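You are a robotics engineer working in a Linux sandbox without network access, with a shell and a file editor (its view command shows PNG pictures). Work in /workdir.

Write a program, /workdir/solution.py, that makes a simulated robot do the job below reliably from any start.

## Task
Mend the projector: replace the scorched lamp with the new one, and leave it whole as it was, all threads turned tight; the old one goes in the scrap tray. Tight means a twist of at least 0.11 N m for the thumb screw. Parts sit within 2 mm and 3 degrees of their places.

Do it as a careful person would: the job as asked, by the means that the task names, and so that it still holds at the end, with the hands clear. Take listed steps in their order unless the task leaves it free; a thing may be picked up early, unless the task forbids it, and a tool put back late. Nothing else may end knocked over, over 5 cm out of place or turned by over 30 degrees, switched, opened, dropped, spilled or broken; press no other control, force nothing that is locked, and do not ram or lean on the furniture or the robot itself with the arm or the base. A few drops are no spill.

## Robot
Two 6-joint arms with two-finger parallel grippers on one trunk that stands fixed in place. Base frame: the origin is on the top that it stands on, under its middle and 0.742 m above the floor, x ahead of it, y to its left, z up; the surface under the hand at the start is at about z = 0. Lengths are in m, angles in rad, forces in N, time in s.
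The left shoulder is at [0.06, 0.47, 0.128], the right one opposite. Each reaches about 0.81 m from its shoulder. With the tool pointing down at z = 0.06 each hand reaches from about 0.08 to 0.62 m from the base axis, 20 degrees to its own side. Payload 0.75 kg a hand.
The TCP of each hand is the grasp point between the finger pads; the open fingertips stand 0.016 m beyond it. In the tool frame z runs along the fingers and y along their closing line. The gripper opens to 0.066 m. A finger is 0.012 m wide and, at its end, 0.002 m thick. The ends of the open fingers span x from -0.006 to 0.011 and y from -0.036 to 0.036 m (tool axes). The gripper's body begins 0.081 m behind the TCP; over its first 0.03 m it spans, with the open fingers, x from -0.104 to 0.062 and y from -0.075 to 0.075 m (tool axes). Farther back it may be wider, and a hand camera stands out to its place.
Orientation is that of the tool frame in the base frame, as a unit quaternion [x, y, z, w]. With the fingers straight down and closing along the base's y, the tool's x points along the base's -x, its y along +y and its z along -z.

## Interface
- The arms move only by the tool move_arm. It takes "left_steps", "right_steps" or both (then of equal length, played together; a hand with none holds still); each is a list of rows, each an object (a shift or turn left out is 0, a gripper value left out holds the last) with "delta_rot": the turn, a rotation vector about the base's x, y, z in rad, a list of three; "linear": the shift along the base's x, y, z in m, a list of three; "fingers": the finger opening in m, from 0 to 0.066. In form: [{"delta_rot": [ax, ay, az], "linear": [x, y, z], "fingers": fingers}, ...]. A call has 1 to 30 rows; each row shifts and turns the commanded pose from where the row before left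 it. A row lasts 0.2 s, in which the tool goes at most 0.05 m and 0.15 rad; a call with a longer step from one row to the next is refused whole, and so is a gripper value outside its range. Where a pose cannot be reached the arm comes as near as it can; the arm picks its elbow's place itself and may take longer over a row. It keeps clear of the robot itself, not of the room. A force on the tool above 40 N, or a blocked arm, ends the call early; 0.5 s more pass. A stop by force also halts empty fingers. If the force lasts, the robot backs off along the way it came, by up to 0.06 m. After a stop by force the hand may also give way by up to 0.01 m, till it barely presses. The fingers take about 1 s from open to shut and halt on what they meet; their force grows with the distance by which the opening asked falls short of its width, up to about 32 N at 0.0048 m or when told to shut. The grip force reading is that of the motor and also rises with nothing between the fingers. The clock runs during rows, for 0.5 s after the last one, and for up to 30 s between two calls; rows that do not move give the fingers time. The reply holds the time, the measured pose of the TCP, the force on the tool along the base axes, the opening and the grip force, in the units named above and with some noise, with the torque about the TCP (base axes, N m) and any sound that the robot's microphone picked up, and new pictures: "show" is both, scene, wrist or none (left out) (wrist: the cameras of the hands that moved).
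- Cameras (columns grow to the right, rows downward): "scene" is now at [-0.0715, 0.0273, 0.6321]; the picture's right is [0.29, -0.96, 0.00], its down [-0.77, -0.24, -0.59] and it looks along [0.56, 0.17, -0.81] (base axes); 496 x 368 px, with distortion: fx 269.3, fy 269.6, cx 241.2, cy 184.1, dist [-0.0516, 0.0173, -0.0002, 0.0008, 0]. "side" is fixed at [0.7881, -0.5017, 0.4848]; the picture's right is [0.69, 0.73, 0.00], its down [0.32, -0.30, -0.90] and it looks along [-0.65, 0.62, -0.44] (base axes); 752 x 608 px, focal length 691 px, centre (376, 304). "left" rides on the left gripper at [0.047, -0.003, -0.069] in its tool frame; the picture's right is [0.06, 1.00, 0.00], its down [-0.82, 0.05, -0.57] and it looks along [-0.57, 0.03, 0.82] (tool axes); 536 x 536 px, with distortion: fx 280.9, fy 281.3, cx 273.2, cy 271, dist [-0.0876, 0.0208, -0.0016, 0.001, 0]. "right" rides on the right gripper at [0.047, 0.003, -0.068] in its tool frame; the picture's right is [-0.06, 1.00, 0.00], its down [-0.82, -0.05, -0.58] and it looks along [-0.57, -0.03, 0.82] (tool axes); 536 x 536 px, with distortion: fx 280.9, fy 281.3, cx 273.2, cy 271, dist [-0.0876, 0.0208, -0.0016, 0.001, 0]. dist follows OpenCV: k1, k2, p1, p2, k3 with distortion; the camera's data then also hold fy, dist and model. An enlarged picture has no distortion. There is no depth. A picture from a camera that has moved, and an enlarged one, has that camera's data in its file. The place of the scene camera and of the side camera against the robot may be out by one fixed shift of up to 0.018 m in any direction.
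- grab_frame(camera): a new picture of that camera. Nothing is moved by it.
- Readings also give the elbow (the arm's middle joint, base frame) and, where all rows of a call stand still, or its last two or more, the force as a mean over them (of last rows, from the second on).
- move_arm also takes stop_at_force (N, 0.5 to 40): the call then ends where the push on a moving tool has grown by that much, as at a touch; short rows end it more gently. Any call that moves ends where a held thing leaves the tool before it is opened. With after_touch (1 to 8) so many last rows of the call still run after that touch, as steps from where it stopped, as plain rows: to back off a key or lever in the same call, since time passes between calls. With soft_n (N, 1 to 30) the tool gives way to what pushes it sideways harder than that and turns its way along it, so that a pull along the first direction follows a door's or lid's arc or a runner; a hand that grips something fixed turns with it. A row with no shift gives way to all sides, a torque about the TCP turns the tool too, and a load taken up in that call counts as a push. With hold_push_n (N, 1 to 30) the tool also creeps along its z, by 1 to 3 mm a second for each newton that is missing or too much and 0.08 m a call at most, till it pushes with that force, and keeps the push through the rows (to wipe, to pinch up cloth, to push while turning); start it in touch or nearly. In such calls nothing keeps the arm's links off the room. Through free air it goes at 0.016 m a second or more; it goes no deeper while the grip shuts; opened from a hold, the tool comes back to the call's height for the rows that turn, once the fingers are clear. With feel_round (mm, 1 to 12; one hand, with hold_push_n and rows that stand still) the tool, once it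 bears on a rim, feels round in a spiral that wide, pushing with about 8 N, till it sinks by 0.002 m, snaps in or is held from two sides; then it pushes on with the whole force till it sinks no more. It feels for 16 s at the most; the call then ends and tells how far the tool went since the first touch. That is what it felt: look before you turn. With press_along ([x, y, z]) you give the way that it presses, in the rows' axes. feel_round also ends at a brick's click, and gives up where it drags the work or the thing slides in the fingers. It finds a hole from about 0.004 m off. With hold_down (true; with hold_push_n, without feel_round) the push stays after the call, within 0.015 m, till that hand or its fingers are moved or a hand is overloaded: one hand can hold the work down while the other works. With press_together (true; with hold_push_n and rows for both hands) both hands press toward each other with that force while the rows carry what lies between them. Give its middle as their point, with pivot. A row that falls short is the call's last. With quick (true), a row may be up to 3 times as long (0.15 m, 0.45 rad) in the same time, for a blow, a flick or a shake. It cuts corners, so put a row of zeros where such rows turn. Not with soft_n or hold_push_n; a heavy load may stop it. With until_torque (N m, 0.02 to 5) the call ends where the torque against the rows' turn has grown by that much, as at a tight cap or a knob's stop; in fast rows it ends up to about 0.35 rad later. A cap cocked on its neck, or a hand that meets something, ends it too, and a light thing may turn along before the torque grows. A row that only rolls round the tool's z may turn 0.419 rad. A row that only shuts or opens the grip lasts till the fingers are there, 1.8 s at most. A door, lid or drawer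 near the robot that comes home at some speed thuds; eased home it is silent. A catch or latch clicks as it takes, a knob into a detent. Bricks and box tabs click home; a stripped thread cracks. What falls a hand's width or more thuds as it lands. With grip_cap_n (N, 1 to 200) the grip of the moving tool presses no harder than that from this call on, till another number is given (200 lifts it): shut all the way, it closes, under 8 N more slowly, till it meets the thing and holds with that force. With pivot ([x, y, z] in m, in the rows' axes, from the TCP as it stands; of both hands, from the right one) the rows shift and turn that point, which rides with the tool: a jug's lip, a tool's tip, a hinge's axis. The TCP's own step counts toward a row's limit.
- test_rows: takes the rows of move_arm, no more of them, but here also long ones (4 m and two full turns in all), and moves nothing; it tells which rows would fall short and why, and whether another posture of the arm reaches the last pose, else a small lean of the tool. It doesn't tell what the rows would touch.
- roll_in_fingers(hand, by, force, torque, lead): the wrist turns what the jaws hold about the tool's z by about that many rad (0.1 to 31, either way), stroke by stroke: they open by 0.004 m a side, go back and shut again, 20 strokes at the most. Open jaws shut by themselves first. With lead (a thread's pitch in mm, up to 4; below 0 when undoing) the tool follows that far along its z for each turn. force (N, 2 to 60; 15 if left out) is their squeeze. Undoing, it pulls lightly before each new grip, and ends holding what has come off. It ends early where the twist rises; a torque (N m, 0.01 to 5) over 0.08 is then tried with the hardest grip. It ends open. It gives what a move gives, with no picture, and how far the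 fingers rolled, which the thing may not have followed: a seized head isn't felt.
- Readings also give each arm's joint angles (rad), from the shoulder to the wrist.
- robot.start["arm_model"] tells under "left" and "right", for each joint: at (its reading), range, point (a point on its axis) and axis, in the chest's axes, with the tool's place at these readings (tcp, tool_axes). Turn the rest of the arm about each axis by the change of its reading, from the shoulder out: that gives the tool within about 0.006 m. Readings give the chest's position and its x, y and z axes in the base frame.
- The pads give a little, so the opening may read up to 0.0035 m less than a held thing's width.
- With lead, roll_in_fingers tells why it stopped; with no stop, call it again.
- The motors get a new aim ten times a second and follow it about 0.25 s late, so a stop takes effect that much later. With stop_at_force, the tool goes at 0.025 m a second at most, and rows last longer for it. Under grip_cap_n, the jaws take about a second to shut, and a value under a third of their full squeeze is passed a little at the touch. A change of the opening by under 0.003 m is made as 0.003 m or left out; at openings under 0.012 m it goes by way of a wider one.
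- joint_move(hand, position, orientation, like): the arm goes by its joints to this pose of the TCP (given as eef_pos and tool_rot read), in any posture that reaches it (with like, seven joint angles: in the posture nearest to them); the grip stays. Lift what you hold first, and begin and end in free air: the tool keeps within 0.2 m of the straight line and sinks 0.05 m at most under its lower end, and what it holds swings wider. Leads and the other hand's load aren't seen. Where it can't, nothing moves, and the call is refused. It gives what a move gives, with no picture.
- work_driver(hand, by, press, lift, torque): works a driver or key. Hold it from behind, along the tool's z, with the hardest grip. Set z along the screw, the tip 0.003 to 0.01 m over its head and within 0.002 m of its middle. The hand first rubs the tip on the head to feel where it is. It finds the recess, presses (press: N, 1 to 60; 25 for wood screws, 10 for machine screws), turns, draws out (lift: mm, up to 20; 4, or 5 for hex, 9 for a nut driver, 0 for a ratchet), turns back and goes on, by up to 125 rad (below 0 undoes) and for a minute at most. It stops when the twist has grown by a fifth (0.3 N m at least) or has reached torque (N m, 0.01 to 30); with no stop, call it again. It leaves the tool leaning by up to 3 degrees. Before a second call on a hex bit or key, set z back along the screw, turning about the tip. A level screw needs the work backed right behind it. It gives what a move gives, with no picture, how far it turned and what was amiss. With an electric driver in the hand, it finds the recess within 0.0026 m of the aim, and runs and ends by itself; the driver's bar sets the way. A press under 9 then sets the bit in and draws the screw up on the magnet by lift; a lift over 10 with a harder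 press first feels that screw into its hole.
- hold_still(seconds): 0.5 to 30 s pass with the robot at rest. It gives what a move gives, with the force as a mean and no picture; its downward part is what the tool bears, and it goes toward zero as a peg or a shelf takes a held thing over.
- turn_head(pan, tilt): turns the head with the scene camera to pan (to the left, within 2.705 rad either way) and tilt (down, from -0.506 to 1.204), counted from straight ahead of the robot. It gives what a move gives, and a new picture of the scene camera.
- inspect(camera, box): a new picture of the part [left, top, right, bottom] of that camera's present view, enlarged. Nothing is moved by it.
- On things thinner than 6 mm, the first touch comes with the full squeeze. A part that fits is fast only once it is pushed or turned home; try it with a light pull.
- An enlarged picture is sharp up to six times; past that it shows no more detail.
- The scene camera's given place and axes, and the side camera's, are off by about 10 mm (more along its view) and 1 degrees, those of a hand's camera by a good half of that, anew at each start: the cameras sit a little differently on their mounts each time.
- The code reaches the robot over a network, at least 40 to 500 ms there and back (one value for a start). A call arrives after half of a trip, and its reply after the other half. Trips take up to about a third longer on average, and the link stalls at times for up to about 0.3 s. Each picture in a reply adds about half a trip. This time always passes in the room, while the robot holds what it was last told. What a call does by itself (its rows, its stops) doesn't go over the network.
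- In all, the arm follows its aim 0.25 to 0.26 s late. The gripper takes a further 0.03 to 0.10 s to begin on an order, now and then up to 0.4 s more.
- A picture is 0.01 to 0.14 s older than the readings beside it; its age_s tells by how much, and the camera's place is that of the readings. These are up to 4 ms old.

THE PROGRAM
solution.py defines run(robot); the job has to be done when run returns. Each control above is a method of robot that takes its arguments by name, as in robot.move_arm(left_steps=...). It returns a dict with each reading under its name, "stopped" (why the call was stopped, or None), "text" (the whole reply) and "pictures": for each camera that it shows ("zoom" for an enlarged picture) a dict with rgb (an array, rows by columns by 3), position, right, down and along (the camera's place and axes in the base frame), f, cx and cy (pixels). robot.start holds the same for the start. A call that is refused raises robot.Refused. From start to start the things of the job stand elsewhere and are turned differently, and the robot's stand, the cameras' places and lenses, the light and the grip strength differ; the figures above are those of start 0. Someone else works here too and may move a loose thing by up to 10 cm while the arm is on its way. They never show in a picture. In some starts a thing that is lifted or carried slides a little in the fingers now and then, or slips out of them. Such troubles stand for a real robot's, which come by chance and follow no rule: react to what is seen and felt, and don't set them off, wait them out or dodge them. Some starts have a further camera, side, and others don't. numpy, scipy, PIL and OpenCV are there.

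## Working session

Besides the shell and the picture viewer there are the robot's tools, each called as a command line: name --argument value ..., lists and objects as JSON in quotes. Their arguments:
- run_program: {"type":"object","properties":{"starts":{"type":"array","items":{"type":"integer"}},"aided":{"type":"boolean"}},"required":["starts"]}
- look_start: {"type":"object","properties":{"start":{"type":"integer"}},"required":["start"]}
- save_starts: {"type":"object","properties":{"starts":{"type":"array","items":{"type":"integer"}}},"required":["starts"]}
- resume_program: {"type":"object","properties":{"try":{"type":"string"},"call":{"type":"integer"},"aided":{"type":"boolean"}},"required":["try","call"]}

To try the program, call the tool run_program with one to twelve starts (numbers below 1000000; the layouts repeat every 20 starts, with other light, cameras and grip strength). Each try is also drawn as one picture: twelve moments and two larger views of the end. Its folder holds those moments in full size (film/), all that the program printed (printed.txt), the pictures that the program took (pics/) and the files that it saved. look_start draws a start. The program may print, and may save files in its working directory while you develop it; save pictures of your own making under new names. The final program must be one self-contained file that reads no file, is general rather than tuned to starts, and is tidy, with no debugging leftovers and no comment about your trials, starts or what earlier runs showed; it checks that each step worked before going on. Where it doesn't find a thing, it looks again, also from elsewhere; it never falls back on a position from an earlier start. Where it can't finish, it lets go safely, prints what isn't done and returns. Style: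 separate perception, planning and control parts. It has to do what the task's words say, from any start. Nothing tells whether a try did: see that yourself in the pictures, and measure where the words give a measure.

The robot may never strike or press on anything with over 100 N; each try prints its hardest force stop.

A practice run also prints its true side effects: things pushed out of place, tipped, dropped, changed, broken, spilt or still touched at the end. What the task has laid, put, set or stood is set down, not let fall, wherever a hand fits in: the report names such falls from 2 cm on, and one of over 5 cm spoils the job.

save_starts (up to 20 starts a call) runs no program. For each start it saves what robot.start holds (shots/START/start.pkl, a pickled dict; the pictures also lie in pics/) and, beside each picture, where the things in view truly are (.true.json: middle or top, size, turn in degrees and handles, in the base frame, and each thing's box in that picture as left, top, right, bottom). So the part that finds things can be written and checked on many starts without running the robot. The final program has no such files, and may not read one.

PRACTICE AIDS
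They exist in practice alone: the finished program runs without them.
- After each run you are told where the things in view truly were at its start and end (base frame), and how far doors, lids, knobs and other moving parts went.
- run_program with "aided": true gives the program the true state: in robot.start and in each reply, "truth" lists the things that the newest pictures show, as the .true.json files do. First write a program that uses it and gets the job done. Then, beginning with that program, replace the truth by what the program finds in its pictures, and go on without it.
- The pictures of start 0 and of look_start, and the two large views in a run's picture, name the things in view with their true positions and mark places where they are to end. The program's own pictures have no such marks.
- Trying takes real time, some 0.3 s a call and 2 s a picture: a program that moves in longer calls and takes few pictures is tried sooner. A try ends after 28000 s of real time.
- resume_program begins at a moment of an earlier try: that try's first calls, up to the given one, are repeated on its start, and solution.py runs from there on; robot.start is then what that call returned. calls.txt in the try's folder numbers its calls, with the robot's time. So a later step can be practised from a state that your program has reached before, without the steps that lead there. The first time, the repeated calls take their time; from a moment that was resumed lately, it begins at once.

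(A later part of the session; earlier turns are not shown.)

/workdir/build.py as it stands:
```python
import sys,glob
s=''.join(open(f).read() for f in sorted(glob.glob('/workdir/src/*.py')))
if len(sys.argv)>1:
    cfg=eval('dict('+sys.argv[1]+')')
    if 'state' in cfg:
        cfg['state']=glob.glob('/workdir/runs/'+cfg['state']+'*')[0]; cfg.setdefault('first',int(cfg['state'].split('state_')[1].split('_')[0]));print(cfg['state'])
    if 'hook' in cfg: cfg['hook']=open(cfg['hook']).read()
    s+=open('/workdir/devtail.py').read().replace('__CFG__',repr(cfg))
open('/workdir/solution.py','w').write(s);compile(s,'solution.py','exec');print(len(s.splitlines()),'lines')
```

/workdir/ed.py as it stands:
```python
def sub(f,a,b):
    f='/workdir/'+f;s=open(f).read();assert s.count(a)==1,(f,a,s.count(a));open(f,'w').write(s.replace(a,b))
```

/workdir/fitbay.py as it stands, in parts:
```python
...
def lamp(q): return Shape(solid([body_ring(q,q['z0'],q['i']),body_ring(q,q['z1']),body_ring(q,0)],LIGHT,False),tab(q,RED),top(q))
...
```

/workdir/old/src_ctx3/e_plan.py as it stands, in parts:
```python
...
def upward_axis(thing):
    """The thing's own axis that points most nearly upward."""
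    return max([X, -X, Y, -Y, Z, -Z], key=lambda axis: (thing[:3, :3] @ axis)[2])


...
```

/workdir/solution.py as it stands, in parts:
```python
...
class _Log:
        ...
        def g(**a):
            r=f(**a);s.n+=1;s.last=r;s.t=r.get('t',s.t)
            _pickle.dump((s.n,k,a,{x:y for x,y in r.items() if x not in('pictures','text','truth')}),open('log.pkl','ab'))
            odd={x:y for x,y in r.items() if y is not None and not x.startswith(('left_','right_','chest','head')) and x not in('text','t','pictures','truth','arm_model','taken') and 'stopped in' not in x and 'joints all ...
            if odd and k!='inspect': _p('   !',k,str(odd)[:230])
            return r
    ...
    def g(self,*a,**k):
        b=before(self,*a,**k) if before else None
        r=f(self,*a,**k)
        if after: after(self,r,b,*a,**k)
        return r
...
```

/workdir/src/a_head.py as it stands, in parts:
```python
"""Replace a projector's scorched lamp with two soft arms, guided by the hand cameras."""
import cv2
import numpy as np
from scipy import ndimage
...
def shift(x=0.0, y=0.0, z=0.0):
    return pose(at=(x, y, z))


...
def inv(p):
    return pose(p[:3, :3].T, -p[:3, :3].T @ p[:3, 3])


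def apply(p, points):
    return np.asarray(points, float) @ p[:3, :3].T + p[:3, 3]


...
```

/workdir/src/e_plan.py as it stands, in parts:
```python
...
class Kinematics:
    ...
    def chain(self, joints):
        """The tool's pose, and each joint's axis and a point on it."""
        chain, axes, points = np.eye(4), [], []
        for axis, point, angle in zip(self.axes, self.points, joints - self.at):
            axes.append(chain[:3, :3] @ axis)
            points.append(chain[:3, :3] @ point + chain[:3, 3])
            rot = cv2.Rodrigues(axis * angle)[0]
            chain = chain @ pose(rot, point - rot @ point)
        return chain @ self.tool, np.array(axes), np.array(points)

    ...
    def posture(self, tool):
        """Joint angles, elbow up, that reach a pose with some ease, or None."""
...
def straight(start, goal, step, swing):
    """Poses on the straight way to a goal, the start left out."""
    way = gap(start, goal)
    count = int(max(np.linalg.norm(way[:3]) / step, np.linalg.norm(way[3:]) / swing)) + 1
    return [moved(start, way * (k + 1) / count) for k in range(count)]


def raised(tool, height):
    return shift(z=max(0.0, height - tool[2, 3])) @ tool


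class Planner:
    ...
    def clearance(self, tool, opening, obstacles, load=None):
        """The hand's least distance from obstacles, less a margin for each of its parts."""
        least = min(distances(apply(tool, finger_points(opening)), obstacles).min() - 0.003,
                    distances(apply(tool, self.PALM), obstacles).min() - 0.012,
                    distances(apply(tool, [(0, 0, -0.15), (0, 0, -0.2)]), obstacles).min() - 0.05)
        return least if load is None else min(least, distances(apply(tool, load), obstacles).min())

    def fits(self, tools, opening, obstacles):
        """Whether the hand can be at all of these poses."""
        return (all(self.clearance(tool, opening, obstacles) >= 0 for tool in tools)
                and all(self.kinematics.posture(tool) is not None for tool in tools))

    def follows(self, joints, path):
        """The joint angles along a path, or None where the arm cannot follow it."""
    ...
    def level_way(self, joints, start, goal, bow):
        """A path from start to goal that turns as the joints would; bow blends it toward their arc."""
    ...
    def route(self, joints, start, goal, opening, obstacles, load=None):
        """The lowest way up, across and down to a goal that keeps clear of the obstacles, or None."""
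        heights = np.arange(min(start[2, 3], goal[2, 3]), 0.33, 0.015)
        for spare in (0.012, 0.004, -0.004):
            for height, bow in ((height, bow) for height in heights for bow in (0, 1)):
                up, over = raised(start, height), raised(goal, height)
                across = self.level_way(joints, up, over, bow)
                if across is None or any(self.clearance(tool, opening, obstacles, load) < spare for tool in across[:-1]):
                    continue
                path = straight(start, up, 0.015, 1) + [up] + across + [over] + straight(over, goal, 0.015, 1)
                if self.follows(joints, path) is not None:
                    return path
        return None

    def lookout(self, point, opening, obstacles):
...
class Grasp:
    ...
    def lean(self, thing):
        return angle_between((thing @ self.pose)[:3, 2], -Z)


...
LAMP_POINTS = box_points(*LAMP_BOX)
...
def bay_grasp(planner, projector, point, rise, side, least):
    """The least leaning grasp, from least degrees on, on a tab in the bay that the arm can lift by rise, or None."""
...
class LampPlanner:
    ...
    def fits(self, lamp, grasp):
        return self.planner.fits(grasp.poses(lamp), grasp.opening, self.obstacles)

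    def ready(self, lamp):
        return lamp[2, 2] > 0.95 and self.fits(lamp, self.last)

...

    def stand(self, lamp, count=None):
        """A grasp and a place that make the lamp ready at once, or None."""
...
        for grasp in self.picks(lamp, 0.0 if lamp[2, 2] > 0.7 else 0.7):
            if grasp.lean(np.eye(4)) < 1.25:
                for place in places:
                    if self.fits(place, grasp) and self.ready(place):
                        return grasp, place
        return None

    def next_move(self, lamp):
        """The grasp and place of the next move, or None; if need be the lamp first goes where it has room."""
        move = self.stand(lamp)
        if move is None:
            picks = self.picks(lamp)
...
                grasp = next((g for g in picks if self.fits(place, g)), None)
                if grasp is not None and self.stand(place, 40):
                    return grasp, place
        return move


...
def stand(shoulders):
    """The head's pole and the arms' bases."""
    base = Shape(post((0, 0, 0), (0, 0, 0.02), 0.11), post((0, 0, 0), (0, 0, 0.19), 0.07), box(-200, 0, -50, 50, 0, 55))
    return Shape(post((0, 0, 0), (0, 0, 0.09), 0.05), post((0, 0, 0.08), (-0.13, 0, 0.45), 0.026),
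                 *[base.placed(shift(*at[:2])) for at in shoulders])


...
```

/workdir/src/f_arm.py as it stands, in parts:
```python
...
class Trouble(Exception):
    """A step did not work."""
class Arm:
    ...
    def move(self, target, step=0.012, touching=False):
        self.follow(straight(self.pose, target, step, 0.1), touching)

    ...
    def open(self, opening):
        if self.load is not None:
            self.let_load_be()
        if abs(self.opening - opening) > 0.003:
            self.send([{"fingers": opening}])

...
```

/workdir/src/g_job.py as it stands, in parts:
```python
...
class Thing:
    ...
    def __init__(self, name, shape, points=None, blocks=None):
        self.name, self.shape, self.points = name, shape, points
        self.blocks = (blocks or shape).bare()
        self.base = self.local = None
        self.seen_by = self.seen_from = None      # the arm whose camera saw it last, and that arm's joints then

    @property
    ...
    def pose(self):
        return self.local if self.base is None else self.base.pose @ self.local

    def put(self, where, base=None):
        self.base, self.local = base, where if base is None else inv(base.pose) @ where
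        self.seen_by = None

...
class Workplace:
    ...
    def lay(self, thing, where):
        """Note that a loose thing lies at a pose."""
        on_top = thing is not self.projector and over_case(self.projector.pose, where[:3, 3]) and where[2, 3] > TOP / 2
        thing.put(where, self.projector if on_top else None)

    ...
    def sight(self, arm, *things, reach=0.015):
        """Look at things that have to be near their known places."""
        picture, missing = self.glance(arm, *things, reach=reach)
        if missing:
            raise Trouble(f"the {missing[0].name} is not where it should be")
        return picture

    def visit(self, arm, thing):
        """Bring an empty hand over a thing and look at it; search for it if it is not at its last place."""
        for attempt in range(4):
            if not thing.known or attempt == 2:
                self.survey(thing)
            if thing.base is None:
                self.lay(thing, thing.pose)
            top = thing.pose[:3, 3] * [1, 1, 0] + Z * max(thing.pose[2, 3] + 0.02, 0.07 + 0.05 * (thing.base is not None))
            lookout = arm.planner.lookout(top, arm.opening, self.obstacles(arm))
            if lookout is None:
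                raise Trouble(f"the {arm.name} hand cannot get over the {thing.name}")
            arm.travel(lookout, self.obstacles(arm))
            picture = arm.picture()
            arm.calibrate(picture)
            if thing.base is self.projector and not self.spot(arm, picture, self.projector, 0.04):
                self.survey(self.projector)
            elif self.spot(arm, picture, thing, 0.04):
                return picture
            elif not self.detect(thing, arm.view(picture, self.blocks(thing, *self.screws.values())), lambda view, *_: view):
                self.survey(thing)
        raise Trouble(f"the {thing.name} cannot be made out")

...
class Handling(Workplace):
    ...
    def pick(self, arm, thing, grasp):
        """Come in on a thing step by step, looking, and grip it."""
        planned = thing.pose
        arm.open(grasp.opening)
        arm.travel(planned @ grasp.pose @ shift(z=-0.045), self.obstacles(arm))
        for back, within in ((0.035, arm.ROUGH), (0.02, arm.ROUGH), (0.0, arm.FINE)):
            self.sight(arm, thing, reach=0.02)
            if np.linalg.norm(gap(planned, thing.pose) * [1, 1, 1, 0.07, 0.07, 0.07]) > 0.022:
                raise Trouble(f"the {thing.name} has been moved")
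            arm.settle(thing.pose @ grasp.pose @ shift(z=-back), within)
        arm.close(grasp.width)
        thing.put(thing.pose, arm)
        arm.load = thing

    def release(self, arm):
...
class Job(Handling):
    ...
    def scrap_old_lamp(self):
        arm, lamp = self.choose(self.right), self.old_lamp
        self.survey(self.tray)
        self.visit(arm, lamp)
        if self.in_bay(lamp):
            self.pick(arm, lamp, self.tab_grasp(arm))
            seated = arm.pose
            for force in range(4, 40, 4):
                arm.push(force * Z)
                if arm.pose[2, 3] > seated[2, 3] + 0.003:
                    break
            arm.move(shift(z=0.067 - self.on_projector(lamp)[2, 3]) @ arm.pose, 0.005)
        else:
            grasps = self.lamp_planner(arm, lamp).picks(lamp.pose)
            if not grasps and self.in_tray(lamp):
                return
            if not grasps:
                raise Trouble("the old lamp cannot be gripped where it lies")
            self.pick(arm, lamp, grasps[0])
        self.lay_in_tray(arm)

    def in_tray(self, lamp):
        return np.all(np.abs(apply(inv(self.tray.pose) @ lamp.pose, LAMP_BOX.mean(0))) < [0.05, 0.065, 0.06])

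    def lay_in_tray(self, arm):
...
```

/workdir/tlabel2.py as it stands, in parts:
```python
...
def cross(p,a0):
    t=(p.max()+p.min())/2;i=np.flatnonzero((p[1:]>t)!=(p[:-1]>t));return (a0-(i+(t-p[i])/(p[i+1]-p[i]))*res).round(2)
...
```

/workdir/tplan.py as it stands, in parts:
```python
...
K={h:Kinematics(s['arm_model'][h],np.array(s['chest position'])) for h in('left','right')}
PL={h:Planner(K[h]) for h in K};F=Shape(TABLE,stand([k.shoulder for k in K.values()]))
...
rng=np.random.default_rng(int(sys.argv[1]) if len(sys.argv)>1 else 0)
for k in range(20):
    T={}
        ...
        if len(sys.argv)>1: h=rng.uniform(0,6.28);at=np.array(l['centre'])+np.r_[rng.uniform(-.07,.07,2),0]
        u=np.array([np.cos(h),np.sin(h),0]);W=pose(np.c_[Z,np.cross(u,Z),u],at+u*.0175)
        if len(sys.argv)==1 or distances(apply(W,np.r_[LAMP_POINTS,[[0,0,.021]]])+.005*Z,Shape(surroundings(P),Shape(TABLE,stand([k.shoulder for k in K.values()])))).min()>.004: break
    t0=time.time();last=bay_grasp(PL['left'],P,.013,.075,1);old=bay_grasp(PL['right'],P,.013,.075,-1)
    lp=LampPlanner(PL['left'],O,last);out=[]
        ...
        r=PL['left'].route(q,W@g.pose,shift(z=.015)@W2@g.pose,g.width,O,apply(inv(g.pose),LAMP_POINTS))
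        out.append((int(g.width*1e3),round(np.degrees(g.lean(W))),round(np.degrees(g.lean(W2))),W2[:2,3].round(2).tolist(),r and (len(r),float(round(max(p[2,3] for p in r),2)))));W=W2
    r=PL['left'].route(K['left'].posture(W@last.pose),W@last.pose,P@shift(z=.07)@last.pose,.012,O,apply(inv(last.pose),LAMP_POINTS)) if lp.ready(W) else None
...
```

```bash
cd /workdir && python3 - <<'E'
from ed import sub
sub('src/g_job.py','''        self.base = self.local = None
        self.seen_by''','''        self.base = self.local = None
        self.set_down = False                     # whether a hand has laid it where it is
        self.seen_by''')
sub('src/g_job.py','''        thing.put(thing.pose, arm)
        arm.load = thing
''','''        thing.put(thing.pose, arm)
        arm.load, thing.set_down = thing, False
''')
sub('src/g_job.py','''        self.lay(thing, thing.pose)
        arm.move(arm.pose @ shift(z=-0.04))''','''        self.lay(thing, thing.pose)
        thing.set_down = True
        arm.move(arm.pose @ shift(z=-0.04))''')
sub('src/g_job.py','''            if not grasps and self.in_tray(lamp):
                return''','''            if self.in_tray(lamp) and (lamp.set_down or not grasps):
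                return''')
sub('src/g_job.py','''            self.pick(arm, lamp, grasps[0])
        self.lay_in_tray(arm)
''','''            self.pick(arm, lamp, grasps[0])
        self.lay_in_tray(arm)
        self.sight(arm, lamp)
        if not self.in_tray(lamp):
            raise Trouble("the old lamp is not in the tray")
''')
sub('tplan.py',"last=bay_grasp(PL['left'],P,.013,.075,1);old=bay_grasp(PL['right'],P,.013,.075,-1)","last=bay_grasp(PL['left'],P,(0,0,.013),.075,1,16);old=bay_grasp(PL['right'],P,(0,0,.013),.075,-1,16)")
sub('tplan.py',"W=pose(np.c_[Z,np.cross(u,Z),u],at+u*.0175)","W=pose(np.c_[Z,np.cross(u,Z),u],at+u*.0175)")
E
(python3 tplan.py > v/p0.txt 2>&1 &  python3 tplan.py 1 > v/p1.txt 2>&1; wait); cat v/p0.txt v/p1.txt
```

```text
72
0 5 [16, 16] [(41, 40, 50, [0.33, 0.4], (31, 0.11))] (48, 0.21) 0.7
1 3 [16, 16] [(56, 0, 0, [0.31, 0.53], (14, 0.09)), (41, 30, 60, [0.33, 0.54], (24, 0.1))] (31, 0.2) 0.7
2 2 [16, 16] [(41, 20, 70, [0.39, 0.56], (35, 0.11))] (33, 0.2) 0.6
3 4 [16, 16] [(41, 40, 50, [0.3, 0.33], (35, 0.11))] (46, 0.21) 0.7
4 10 [16, 16] [(56, 0, 0, [0.32, 0.31], (9, 0.07)), (41, 30, 60, [0.3, 0.33], (30, 0.11))] (25, 0.21) 0.7
5 8 [16, 16] [(56, 0, 0, [0.3, 0.3], (11, 0.09)), (41, 30, 60, [0.3, 0.33], (31, 0.11))] (26, 0.21) 0.7
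6 4 [16, 16] [(56, 0, 0, [0.27, 0.33], (59, 0.09)), (41, 40, 50, [0.3, 0.33], (32, 0.1))] (26, 0.21) 0.9
7 5 [16, 16] [(56, 0, 0, [0.31, 0.41], (7, 0.07)), (41, 30, 60, [0.33, 0.4], (33, 0.11))] (26, 0.21) 0.6
8 3 [16, 28] [(41, 40, 50, [0.33, 0.54], (31, 0.11))] (67, 0.21) 0.9
9 7 [16, 16] [(41, 40, 50, [0.33, 0.4], (28, 0.11))] (27, 0.2) 0.6
10 10 [16, 16] [(41, 40, 50, [0.26, 0.27], (32, 0.12))] (23, 0.22) 0.5
11 4 [16, 16] [(56, 0, 0, [0.3, 0.36], (68, 0.07)), (41, 40, 50, [0.3, 0.33], (34, 0.11))] (46, 0.21) 1.0
12 5 [16, 16] [(56, 0, 0, [0.34, 0.44], (18, 0.07)), (41, 40, 50, [0.34, 0.47], (31, 0.11))] (29, 0.21) 0.9
13 8 [16, 16] [(56, 0, 0, [0.23, 0.27], (18, 0.07)), (41, 40, 50, [0.26, 0.27], (30, 0.11))] (24, 0.22) 0.8
14 7 [16, 16] [(41, 40, 50, [0.3, 0.33], (30, 0.11))] (32, 0.21) 0.7
15 2 [16, 16] [(56, 0, 0, [0.36, 0.56], (16, 0.07)), (41, 30, 60, [0.39, 0.56], (65, 0.11))] (36, 0.2) 0.9
16 3 [16, 16] [(56, 0, 0, [0.32, 0.52], (26, 0.12)), (41, 40, 50, [0.33, 0.54], (32, 0.12))] (31, 0.2) 1.0
17 4 [16, 16] [(56, 0, 0, [0.27, 0.33], (27, 0.07)), (41, 40, 50, [0.3, 0.33], (32, 0.1))] (26, 0.21) 0.8
18 2 [16, 16] [(41, 40, 50, [0.39, 0.56], None)] (37, 0.24) 2.0
19 10 [16, 16] [(56, 0, 0, [0.23, 0.26], (13, 0.07)), (41, 40, 50, [0.26, 0.27], (30, 0.11))] (23, 0.22) 0.7
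72
0 5 [16, 16] [(41, 40, 50, [0.33, 0.4], (31, 0.11))] (26, 0.21) 0.5
1 3 [16, 16] [(56, 0, 0, [0.36, 0.54], (12, 0.07)), (41, 40, 50, [0.33, 0.54], (29, 0.11))] (42, 0.21) 0.9
2 2 [16, 16] [(41, 40, 50, [0.39, 0.56], (30, 0.11))] (64, 0.21) 0.7
3 4 [16, 16] [(56, 0, 0, [0.27, 0.33], (9, 0.07)), (41, 40, 50, [0.3, 0.33], (32, 0.1))] (26, 0.21) 0.6
4 10 [16, 16] [(41, 40, 50, [0.3, 0.33], (29, 0.11))] (28, 0.21) 0.7
5 8 [16, 16] [(41, 40, 50, [0.3, 0.33], (29, 0.11))] (28, 0.2) 0.7
6 4 [16, 16] [(41, 30, 60, [0.3, 0.33], (31, 0.11))] (26, 0.21) 0.5
7 5 [16, 16] [(56, 0, 0, [0.34, 0.44], (7, 0.07)), (41, 40, 50, [0.34, 0.47], (31, 0.11))] (29, 0.21) 0.7
8 3 [16, 28] [(41, 30, 60, [0.33, 0.54], (32, 0.11))] (39, 0.2) 0.7
9 7 [16, 16] [(56, 0, 0, [0.33, 0.34], (8, 0.07)), (41, 30, 60, [0.33, 0.4], (30, 0.11))] (50, 0.21) 0.9
10 10 [16, 16] [(41, 40, 50, [0.26, 0.27], (32, 0.11))] (23, 0.22) 0.5
11 4 [16, 16] [(41, 40, 50, [0.3, 0.33], (38, 0.11))] (26, 0.21) 0.6
12 5 [16, 16] [(41, 40, 50, [0.33, 0.4], (31, 0.11))] (48, 0.21) 0.7
13 8 [16, 16] [(41, 30, 60, [0.26, 0.27], (34, 0.13))] (28, 0.21) 0.6
14 7 [16, 16] [(41, 40, 50, [0.33, 0.4], (30, 0.11))] (33, 0.21) 0.7
15 2 [16, 16] [(56, 0, 0, [0.36, 0.57], (22, 0.11)), (41, 40, 50, [0.39, 0.56], (37, 0.14))] (64, 0.21) 1.0
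16 3 [16, 16] [(56, 0, 0, [0.32, 0.52], (77, 0.16)), (41, 40, 50, [0.33, 0.54], (32, 0.12))] (31, 0.2) 1.3
17 4 [16, 16] [(41, 40, 50, [0.3, 0.33], (32, 0.11))] (46, 0.21) 0.7
18 2 [16, 16] [(41, 30, 60, [0.39, 0.56], (86, 0.2))] (35, 0.23) 1.0
19 10 [16, 16] [(41, 30, 60, [0.26, 0.27], (29, 0.11))] (47, 0.21) 0.7
```

```bash
cd /workdir && cat > t18.py <<'E'
exec(open('tplan.py').read().replace('range(20)','[18]').replace("out.append((int","globals().update(W0=W,g=g,W2=W2,q=q);out.append((int"))
pl=PL['left'];start=W0@g.pose;goal=shift(z=.015)@W2@g.pose;load=apply(inv(g.pose),LAMP_POINTS)
print(P[:3,3],W0[:3,3],K['left'].shoulder,q,K['left'].posture(goal))
for h in np.arange(.05,.33,.03):
  for bow in(0,1):
    up,over=raised(start,h),raised(goal,h);ac=pl.level_way(q,up,over,bow)
    if ac is None: print(h,bow,'no way',K['left'].posture(over));continue
    path=straight(start,up,.015,1)+[up]+ac+[over]+straight(over,goal,.015,1)
    print(round(h,2),bow,round(min(pl.clearance(t,g.width,O,load) for t in ac[:-1]),3),pl.follows(q,path) is not None)
E
python3 t18.py
```

```text
72
18 2 [16, 16] [(41, 40, 50, [0.39, 0.56], None)] (37, 0.24) 2.1
[0.171 0.048 0.107] [-0.034   0.2688  0.03  ] [0.06   0.4697 0.1282] [ 2.3587  0.2417  2.1419 -0.3419  1.3938 -0.3671] [-0.5037  0.5156  1.542   0.4247  1.8526 -2.6464]
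0.05 0 -0.021 True
0.05 1 -0.101 True
0.08 0 -0.02 True
0.08 1 -0.098 True
0.11 0 -0.02 True
0.11 1 -0.095 True
0.14 0 -0.019 True
0.14 1 -0.083 True
0.17 0 -0.02 True
0.17 1 -0.076 True
0.2 0 no way None
0.2 1 no way None
0.22999999999999998 0 no way None
0.22999999999999998 1 no way None
0.26 0 no way None
0.26 1 no way None
0.29 0 no way None
0.29 1 no way None
0.32 0 no way None
0.32 1 no way None
```

```bash
cd /workdir && python3 - <<'E'
from ed import sub
sub('src/e_plan.py','''        for spare in (0.012, 0.004, -0.004):
            for height, bow in ((height, bow) for height in heights for bow in (0, 1)):
                up, over = raised(start, height), raised(goal, height)
                across = self.level_way(joints, up, over, bow)
                if across is None or any(self.clearance(tool, opening, obstacles, load) < spare for tool in across[:-1]):
                    continue
                path = straight(start, up, 0.015, 1) + [up] + across + [over] + straight(over, goal, 0.015, 1)
                if self.follows(joints, path) is not None:
                    return path
        return None
''','''        best, most = None, -0.004
        for height, bow in ((height, bow) for height in heights for bow in (0, 1, 0.4)):
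            up, over = raised(start, height), raised(goal, height)
            across = self.level_way(joints, up, over, bow)
            if across is None:
                continue
            spare = min([self.clearance(tool, opening, obstacles, load) for tool in across[:-1]], default=1.0)
            path = straight(start, up, 0.015, 1) + [up] + across + [over] + straight(over, goal, 0.015, 1)
            if spare > most and self.follows(joints, path) is not None:
                best, most = path, spare + 0.002
                if spare >= 0.012:
                    break
        return best
''')
sub('src/e_plan.py','''    def stand(self, lamp, count=None):
        """A grasp and a place that make the lamp ready at once, or None."""
        places = self.places(lamp, Z, self.spots)[:count]
        for grasp in self.picks(lamp, 0.0 if lamp[2, 2] > 0.7 else 0.7):
            if grasp.lean(np.eye(4)) < 1.25:
                for place in places:
                    if self.fits(place, grasp) and self.ready(place):
                        return grasp, place
        return None

    def next_move(self, lamp):
        """The grasp and place of the next move, or None; if need be the lamp first goes where it has room."""
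        move = self.stand(lamp)
        if move is None:
            picks = self.picks(lamp)
            for place in self.places(lamp, upward_axis(lamp), self.spots) if picks else []:
                grasp = next((g for g in picks if self.fits(place, g)), None)
                if grasp is not None and self.stand(place, 40):
                    return grasp, place
        return move
''','''    def standing_moves(self, lamp, count=None):
        """Grasps, each with the nearest place, that make the lamp ready at once."""
        places = self.places(lamp, Z, self.spots)[:count]
        for grasp in self.picks(lamp, 0.0 if lamp[2, 2] > 0.7 else 0.7):
            if grasp.lean(np.eye(4)) < 1.25:
                yield from islice(((grasp, p) for p in places if self.fits(p, grasp) and self.ready(p)), 1)

    def roomy_moves(self, lamp):
        """Grasps and places that only take the lamp to where it can be stood up."""
        picks = self.picks(lamp)
        for place in self.places(lamp, upward_axis(lamp), self.spots) if picks else []:
            grasp = next((g for g in picks if self.fits(place, g)), None)
            if grasp is not None and next(self.standing_moves(place, 40), None):
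                yield grasp, place

    def has_way(self, lamp, grasp, place):
        start, load = lamp @ grasp.pose, apply(inv(grasp.pose), LAMP_POINTS)
        return self.planner.route(self.planner.kinematics.posture(start), start, shift(z=0.02) @ place @ grasp.pose,
                                  grasp.width, self.obstacles, load) is not None

    def next_move(self, lamp):
        """The grasp and place of the next move, or None."""
        moves = chain(islice(self.standing_moves(lamp), 3), islice(self.roomy_moves(lamp), 6))
        return next((move for move in moves if self.has_way(lamp, *move)), None)
''')
sub('src/a_head.py','import cv2\n','from itertools import chain, islice\n\nimport cv2\n')
sub('src/e_plan.py','''        chain, axes, points = np.eye(4), [], []
        for axis, point, angle in zip(self.axes, self.points, joints - self.at):
            axes.append(chain[:3, :3] @ axis)
            points.append(chain[:3, :3] @ point + chain[:3, 3])
            rot = cv2.Rodrigues(axis * angle)[0]
            chain = chain @ pose(rot, point - rot @ point)
        return chain @ self.tool''','''        link, axes, points = np.eye(4), [], []
        for axis, point, angle in zip(self.axes, self.points, joints - self.at):
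            axes.append(link[:3, :3] @ axis)
            points.append(link[:3, :3] @ point + link[:3, 3])
            rot = cv2.Rodrigues(axis * angle)[0]
            link = link @ pose(rot, point - rot @ point)
        return link @ self.tool''')
E
sed -i 's/shift(z=.015)@W2/shift(z=.02)@W2/' tplan.py
(python3 tplan.py > v/p0.txt 2>&1 &  python3 tplan.py 2 > v/p1.txt 2>&1; wait;python3 tplan.py 3 > v/p2.txt 2>&1 &  python3 tplan.py 4 > v/p3.txt 2>&1; wait); cat v/p0.txt; grep -ih "none\|error" v/p[123].txt; cat v/p[123].txt | awk '{print $NF}' | sort -n | tail -8
```

```text
72
0 5 [16, 16] [(41, 40, 50, [0.33, 0.4], (30, 0.11))] (48, 0.21) 2.0
1 3 [16, 16] [(56, 0, 0, [0.31, 0.53], (13, 0.09)), (41, 30, 60, [0.33, 0.54], (24, 0.1))] (31, 0.2) 1.8
2 2 [16, 16] [(41, 20, 70, [0.39, 0.56], (35, 0.11))] (33, 0.2) 1.8
3 4 [16, 16] [(41, 40, 50, [0.3, 0.33], (34, 0.11))] (46, 0.21) 2.0
4 10 [16, 16] [(56, 0, 0, [0.32, 0.31], (10, 0.08)), (41, 30, 60, [0.3, 0.33], (30, 0.11))] (25, 0.21) 1.6
5 8 [16, 16] [(56, 0, 0, [0.3, 0.3], (10, 0.09)), (41, 30, 60, [0.3, 0.33], (31, 0.11))] (26, 0.21) 1.7
6 4 [16, 16] [(56, 0, 0, [0.27, 0.33], (58, 0.09)), (41, 40, 50, [0.3, 0.33], (32, 0.1))] (26, 0.21) 2.3
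7 5 [16, 16] [(56, 0, 0, [0.31, 0.41], (7, 0.08)), (41, 30, 60, [0.33, 0.4], (33, 0.11))] (26, 0.21) 1.5
8 3 [16, 28] [(41, 40, 50, [0.33, 0.54], (30, 0.11))] (67, 0.21) 2.3
9 7 [16, 16] [(41, 40, 50, [0.33, 0.4], (27, 0.11))] (27, 0.2) 1.6
10 10 [16, 16] [(41, 40, 50, [0.26, 0.27], (31, 0.12))] (23, 0.22) 1.5
11 4 [16, 16] [(56, 0, 0, [0.3, 0.36], (68, 0.08)), (41, 40, 50, [0.3, 0.33], (33, 0.11))] (46, 0.21) 2.7
12 5 [16, 16] [(56, 0, 0, [0.34, 0.44], (18, 0.08)), (41, 40, 50, [0.34, 0.47], (31, 0.11))] (29, 0.21) 1.9
13 8 [16, 16] [(56, 0, 0, [0.23, 0.27], (18, 0.08)), (41, 40, 50, [0.26, 0.27], (29, 0.11))] (24, 0.22) 1.8
14 7 [16, 16] [(41, 40, 50, [0.3, 0.33], (30, 0.11))] (32, 0.21) 1.7
15 2 [16, 16] [(56, 0, 0, [0.36, 0.56], (16, 0.08)), (41, 30, 60, [0.39, 0.56], (65, 0.11))] (36, 0.2) 2.7
16 3 [16, 16] [(56, 0, 0, [0.32, 0.52], (25, 0.12)), (41, 40, 50, [0.33, 0.54], (31, 0.12))] (31, 0.2) 2.8
17 4 [16, 16] [(56, 0, 0, [0.27, 0.33], (27, 0.08)), (41, 40, 50, [0.3, 0.33], (32, 0.1))] (26, 0.21) 1.8
18 2 [16, 16] [(56, 0, 0, [0.36, 0.54], (95, 0.19)), (41, 30, 60, [0.39, 0.56], (30, 0.11))] (39, 0.23) 9.0
19 10 [16, 16] [(56, 0, 0, [0.23, 0.26], (13, 0.08)), (41, 40, 50, [0.26, 0.27], (30, 0.11))] (23, 0.22) 1.6
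5 8 [16, 16] ['NONE'] None 0.0
17 4 [16, 16] ['NONE'] None 0.0
17 4 [16, 16] ['NONE'] None 0.0
2.8
3.6
3.9
4.2
6.4
72
72
72
```

```bash
cd /workdir && python3 build.py "halt=0"
```

```text
1972 lines
```

run_program --starts '[21,22]'

```text
start 21: the program ran to its end; ended at 426 s after 269 calls; force stops 0; side effects: none; picture: runs/025_start21/film.png
truly, at the start (base frame, m): lamp cover middle [0.171, -0.002, 0.115], turned -90.0 degrees; new lamp middle [0.2, 0.376, 0.03], turned -75.0 degrees; thumb screw middle [0.171, 0.054, 0.113], turned -90.0 degrees; thumb screw middle [0.171, -0.058, 0.113], turned -90.0 degrees; scrap tray top [0.19, -0.26, 0.004], turned -90.0 degrees; white projector middle [0.2, 0.05, 0.054], turned -90.0 degrees; leaflet middle [0.512, 0.131, 0.133], turned -94.0 degrees; scrap tray middle [0.19, -0.26, 0.014], turned -90.0 degrees
truly, at the end (base frame, m): lamp cover middle [0.171, -0.003, 0.115], turned -91.0 degrees; new lamp middle [0.329, 0.546, 0.039], turned -31.0 degrees; thumb screw middle [0.171, 0.054, 0.117], turned -2.0 degrees; thumb screw middle [-0.2, -0.364, 0.011], turned -142.0 degrees; scrap tray top [0.19, -0.26, 0.004], turned -90.0 degrees; coiled network cable middle [0.56, -0.47, 0.01], turned -50.0 degrees; scrap tray middle [0.19, -0.26, 0.014], turned -90.0 degrees; slide clicker middle [0.58, 0.63, 0.009], turned -65.0 degrees; leaflet middle [0.512, 0.131, 0.133], turned -94.0 degrees
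ravel r [ 0.174 -0.003  0.225] miss [0.9 2.9 4.8] 6s
 176   280   spot r projector True 0.86/321 d [-3.5 9.7 3.4][ 1.5 0.1 -2.4] dq [ 0.3  0.4 -0.1 -0.5  0.9 -1.9] 
 176   280   spot r cover True 1.00/383 d [-0.2 -0.  0.1][0.1 0.2 0.1] dq [ 0.3  0.4 -0.1 -0.5  0.9 -1.9] local [-0.1 -0.1 -0.9][-0.1 -0.4 0.1]
 176   280   spot screw -1 1.00/24 [-0.1 -0. -0.4][-0.1 -0.2 -0. ]
 177   283   travel r [ 0.169 -0.054  0.157] miss [1.7 1.7 7.2] 3s
 179   285   screw -1 20.36
 191   302   screw -1 21.42
 200   315   screw -1 22.14
 208   328   screw -1 22.81
 217   342   screw -1 23.5
 221   346   settle 4 [0.5 0.9 4.9]
 227   356   screw -1 24.24
 235   369   screw -1 24.92
 243   381   screw -1 25.23
 250   388   settle 7 [0.9 1.2 7.9]
 253   395    ! move_arm {'stopped': 'stopped in row 14 (right hand): the held thing left the tool; the commanded pose is now the measured one', 'heard': 'thud'}
 253   395   roll -5.7 False -0.035
undo the right screw: the right screw does not stand in its insert
 258   402 STEP 3 undo the right screw
 261   413   travel r [0.166 0.    0.226] miss [ 1.5  2.1 58.1] 10s
 262   413   spot r cover True 1.00/387 d [-0.3 -0.4 -0.1][-0.2 -0.1 -0.8] dq [ 0.3  0.5 -0.3 -0.3  1.2 -1.9] local [-0.4 -0.4 -1.1][-0.3 -0.5 -0.8]
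undo the right screw: the right screw is not in the cover
 262   413 STEP 3 undo the right screw
 263   415   travel r [0.168 0.    0.226] miss [1.6 2.3 8.3] 2s
 264   415   spot r cover True 1.00/393 d [-0. 0. 0.][ 0. -0.1 -0. ] dq [ 0.3  0.5 -0.3 -0.3  1.2 -1.9] local [-0.4 -0.4 -1.1][-0.3 -0.6 -0.8]
undo the right screw: the right screw is not in the cover
 264   415 STEP 3 undo the right screw
 265   417   travel r [0.168 0.    0.226] miss [1.  0.2 5.5] 2s
 266   417   spot r cover True 1.00/392 d [ 0. -0. 0.][0. 0. 0.] dq [ 0.3  0.5 -0.3 -0.3  1.2 -1.9] local [-0.4 -0.5 -1.1][-0.2 -0.6 -0.8]
undo the right screw: the right screw is not in the cover
 266   417 STEP 3 undo the right screw
 267   419   travel r [0.168 0.    0.226] miss [0.6 1.8 7.1] 2s
 268   419   spot r cover True 1.00/395 d [-0. 0. 0.][-0. 0. 0.] dq [ 0.3  0.5 -0.3 -0.3  1.2 -1.9] local [-0.4 -0.5 -1. ][-0.3 -0.6 -0.7]
undo the right screw: the right screw is not in the cover
 269   426   travel r [ 0.33 -0.47  0.25] miss [2.4 4.6 9.6] 6s
Not done: undo the right screw; take the cover off; put the old lamp in the tray; put the new lamp in; put the cover back; tighten the left screw; tighten the right screw; take the hands clear
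 269   426 END cpu 17

start 22: the program ran to its end; ended at 861 s after 589 calls; force stops 0; side effects: none; picture: runs/025_start22/film.png
truly, at the start (base frame, m): lamp cover middle [0.221, 0.048, 0.115], turned -90.0 degrees; new lamp middle [0.289, 0.446, 0.03], turned 122.0 degrees; thumb screw middle [0.221, 0.104, 0.113], turned -90.0 degrees; thumb screw middle [0.221, -0.008, 0.113], turned -90.0 degrees; scrap tray top [0.24, -0.21, 0.004], turned -90.0 degrees; white projector middle [0.251, 0.1, 0.054], turned -90.0 degrees; scrap tray middle [0.24, -0.21, 0.014], turned -90.0 degrees; leaflet middle [0.558, 0.119, 0.133], turned -79.0 degrees
truly, at the end (base frame, m): lamp cover middle [0.22, 0.048, 0.115], turned -90.0 degrees; new lamp middle [0.221, 0.048, 0.065], turned -90.0 degrees; thumb screw middle [0.221, 0.104, 0.113], turned -99.0 degrees; thumb screw middle [0.221, -0.008, 0.113], turned 39.0 degrees; scorched lamp middle [0.241, -0.209, 0.043], turned -91.0 degrees; scrap tray top [0.24, -0.21, 0.004], turned -90.0 degrees; scrap tray middle [0.24, -0.21, 0.014], turned -90.0 degrees; coiled network cable middle [0.61, -0.42, 0.01], turned -50.0 degrees; white projector middle [0.25, 0.1, 0.054], turned -90.0 degrees; slide clicker middle [0.63, 0.68, 0.009], turned -65.0 degrees
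   0.3 11.9] 2s
 386   583   spot l cover True 1.00/390 d [0. 0. 0.][ 0. 0. -0.] dq [ 0.2  0.1  0.5 -0.3 -0.5 -1.5] local [-0.4 0.2 -1. ][-0.3 -0.9 0.1]
 386   583   spot screw 1 0.84/21 [0.8 0.2 3.9][0.4 0. 0. ]
 387   586   travel l [0.221 0.101 0.158] miss [1.2 0.8 6.4] 3s
 389   588   screw 1 25.12
 403   605   screw 1 24.78
 414   621   screw 1 24.05
 424   636   screw 1 23.3
 434   650   screw 1 22.58
 444   664   screw 1 21.97
 448   668   settle 4 [1.  0.5 6.9]
 456   681   screw 1 21.23
 463   690    ! move_arm {'stopped': 'stopped in row 12 (left hand): the torque grew by the amount asked; the commanded pose is now the measured one'}
 463   690   roll 5.69 False -0.044
 467   695   screw 1 20.77
 472   700   roll 0.05 True 0.06
 473   701   roll 0.05 True 0.056
 474   702   roll 0.05 True 0.101
 475   702   roll 0.05 True 0.111
 476   703   roll 0.05 True 0.141
 477   704   roll 0.05 True 0.176
 478   705   roll 0.05 True 0.168
 479   706   roll 0.05 True 0.202
 480   706   roll -0.03 True -0.039
 482   708 STEP 9 tighten the right screw
 483   713   travel l [0.33 0.47 0.25] miss [ 1.5  4.4 41.8] 5s
 485   720   travel r [0.212 0.024 0.222] miss [ 0.7 10.3 18.1] 6s
 486   720   spot r projector True 0.93/371 d [5.3 1.4 1.6][-0.1 0.3 0.1] dq [-0.6 -0.1 -0.1  1.4 -1.   3.8] 
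 486   720   spot r cover True 1.00/399 d [ 0.3 -0.2 -0.3][0.3 0.3 0.2] dq [-0.6 -0.1 -0.1  1.4 -1.   3.8] local [-0.1 -0. -1.3][ 0.1 -0.5 0.4]
 486   720   spot screw -1 0.97/26 [ 0.3 -0.  3.9][-0.5 0.5 0. ]
 487   722   travel r [ 0.225 -0.005  0.158] miss [0.6 2.5 5.2] 2s
 489   724   screw -1 25.67
 502   741   screw -1 25.12
 513   756   screw -1 24.34
 524   772   screw -1 23.71
 528   776   settle 4 [ 0.8  0.6 10.6]
 536   788   screw -1 22.98
 540   792   settle 4 [1.  0.9 1.7]
 548   804   screw -1 22.27
 553   809   settle 5 [0.6 0.2 5.8]
 561   822   screw -1 21.53
 565   826   settle 4 [0.4 0.4 7.2]
 569   833    ! move_arm {'stopped': 'stopped in row 13 (right hand): the torque grew by the amount asked; the commanded pose is now the measured one'}
 569   833   roll 5.69 False -0.092
 573   838   screw -1 21.25
 578   843   settle 5 [0.5 0.2 1.5]
 581   846   roll 0.05 True 0.105
 582   847   roll 0.05 True 0.11
 583   848   roll 0.05 True 0.118
 584   848   roll 0.05 True 0.209
 585   849   roll -0.03 True 0.034
 587   852 STEP 10 take the hands clear
 589   861   travel r [ 0.33 -0.47  0.25] miss [ 2.   9.7 51.5] 9s
The projector is mended.
 589   861 END cpu 32
```

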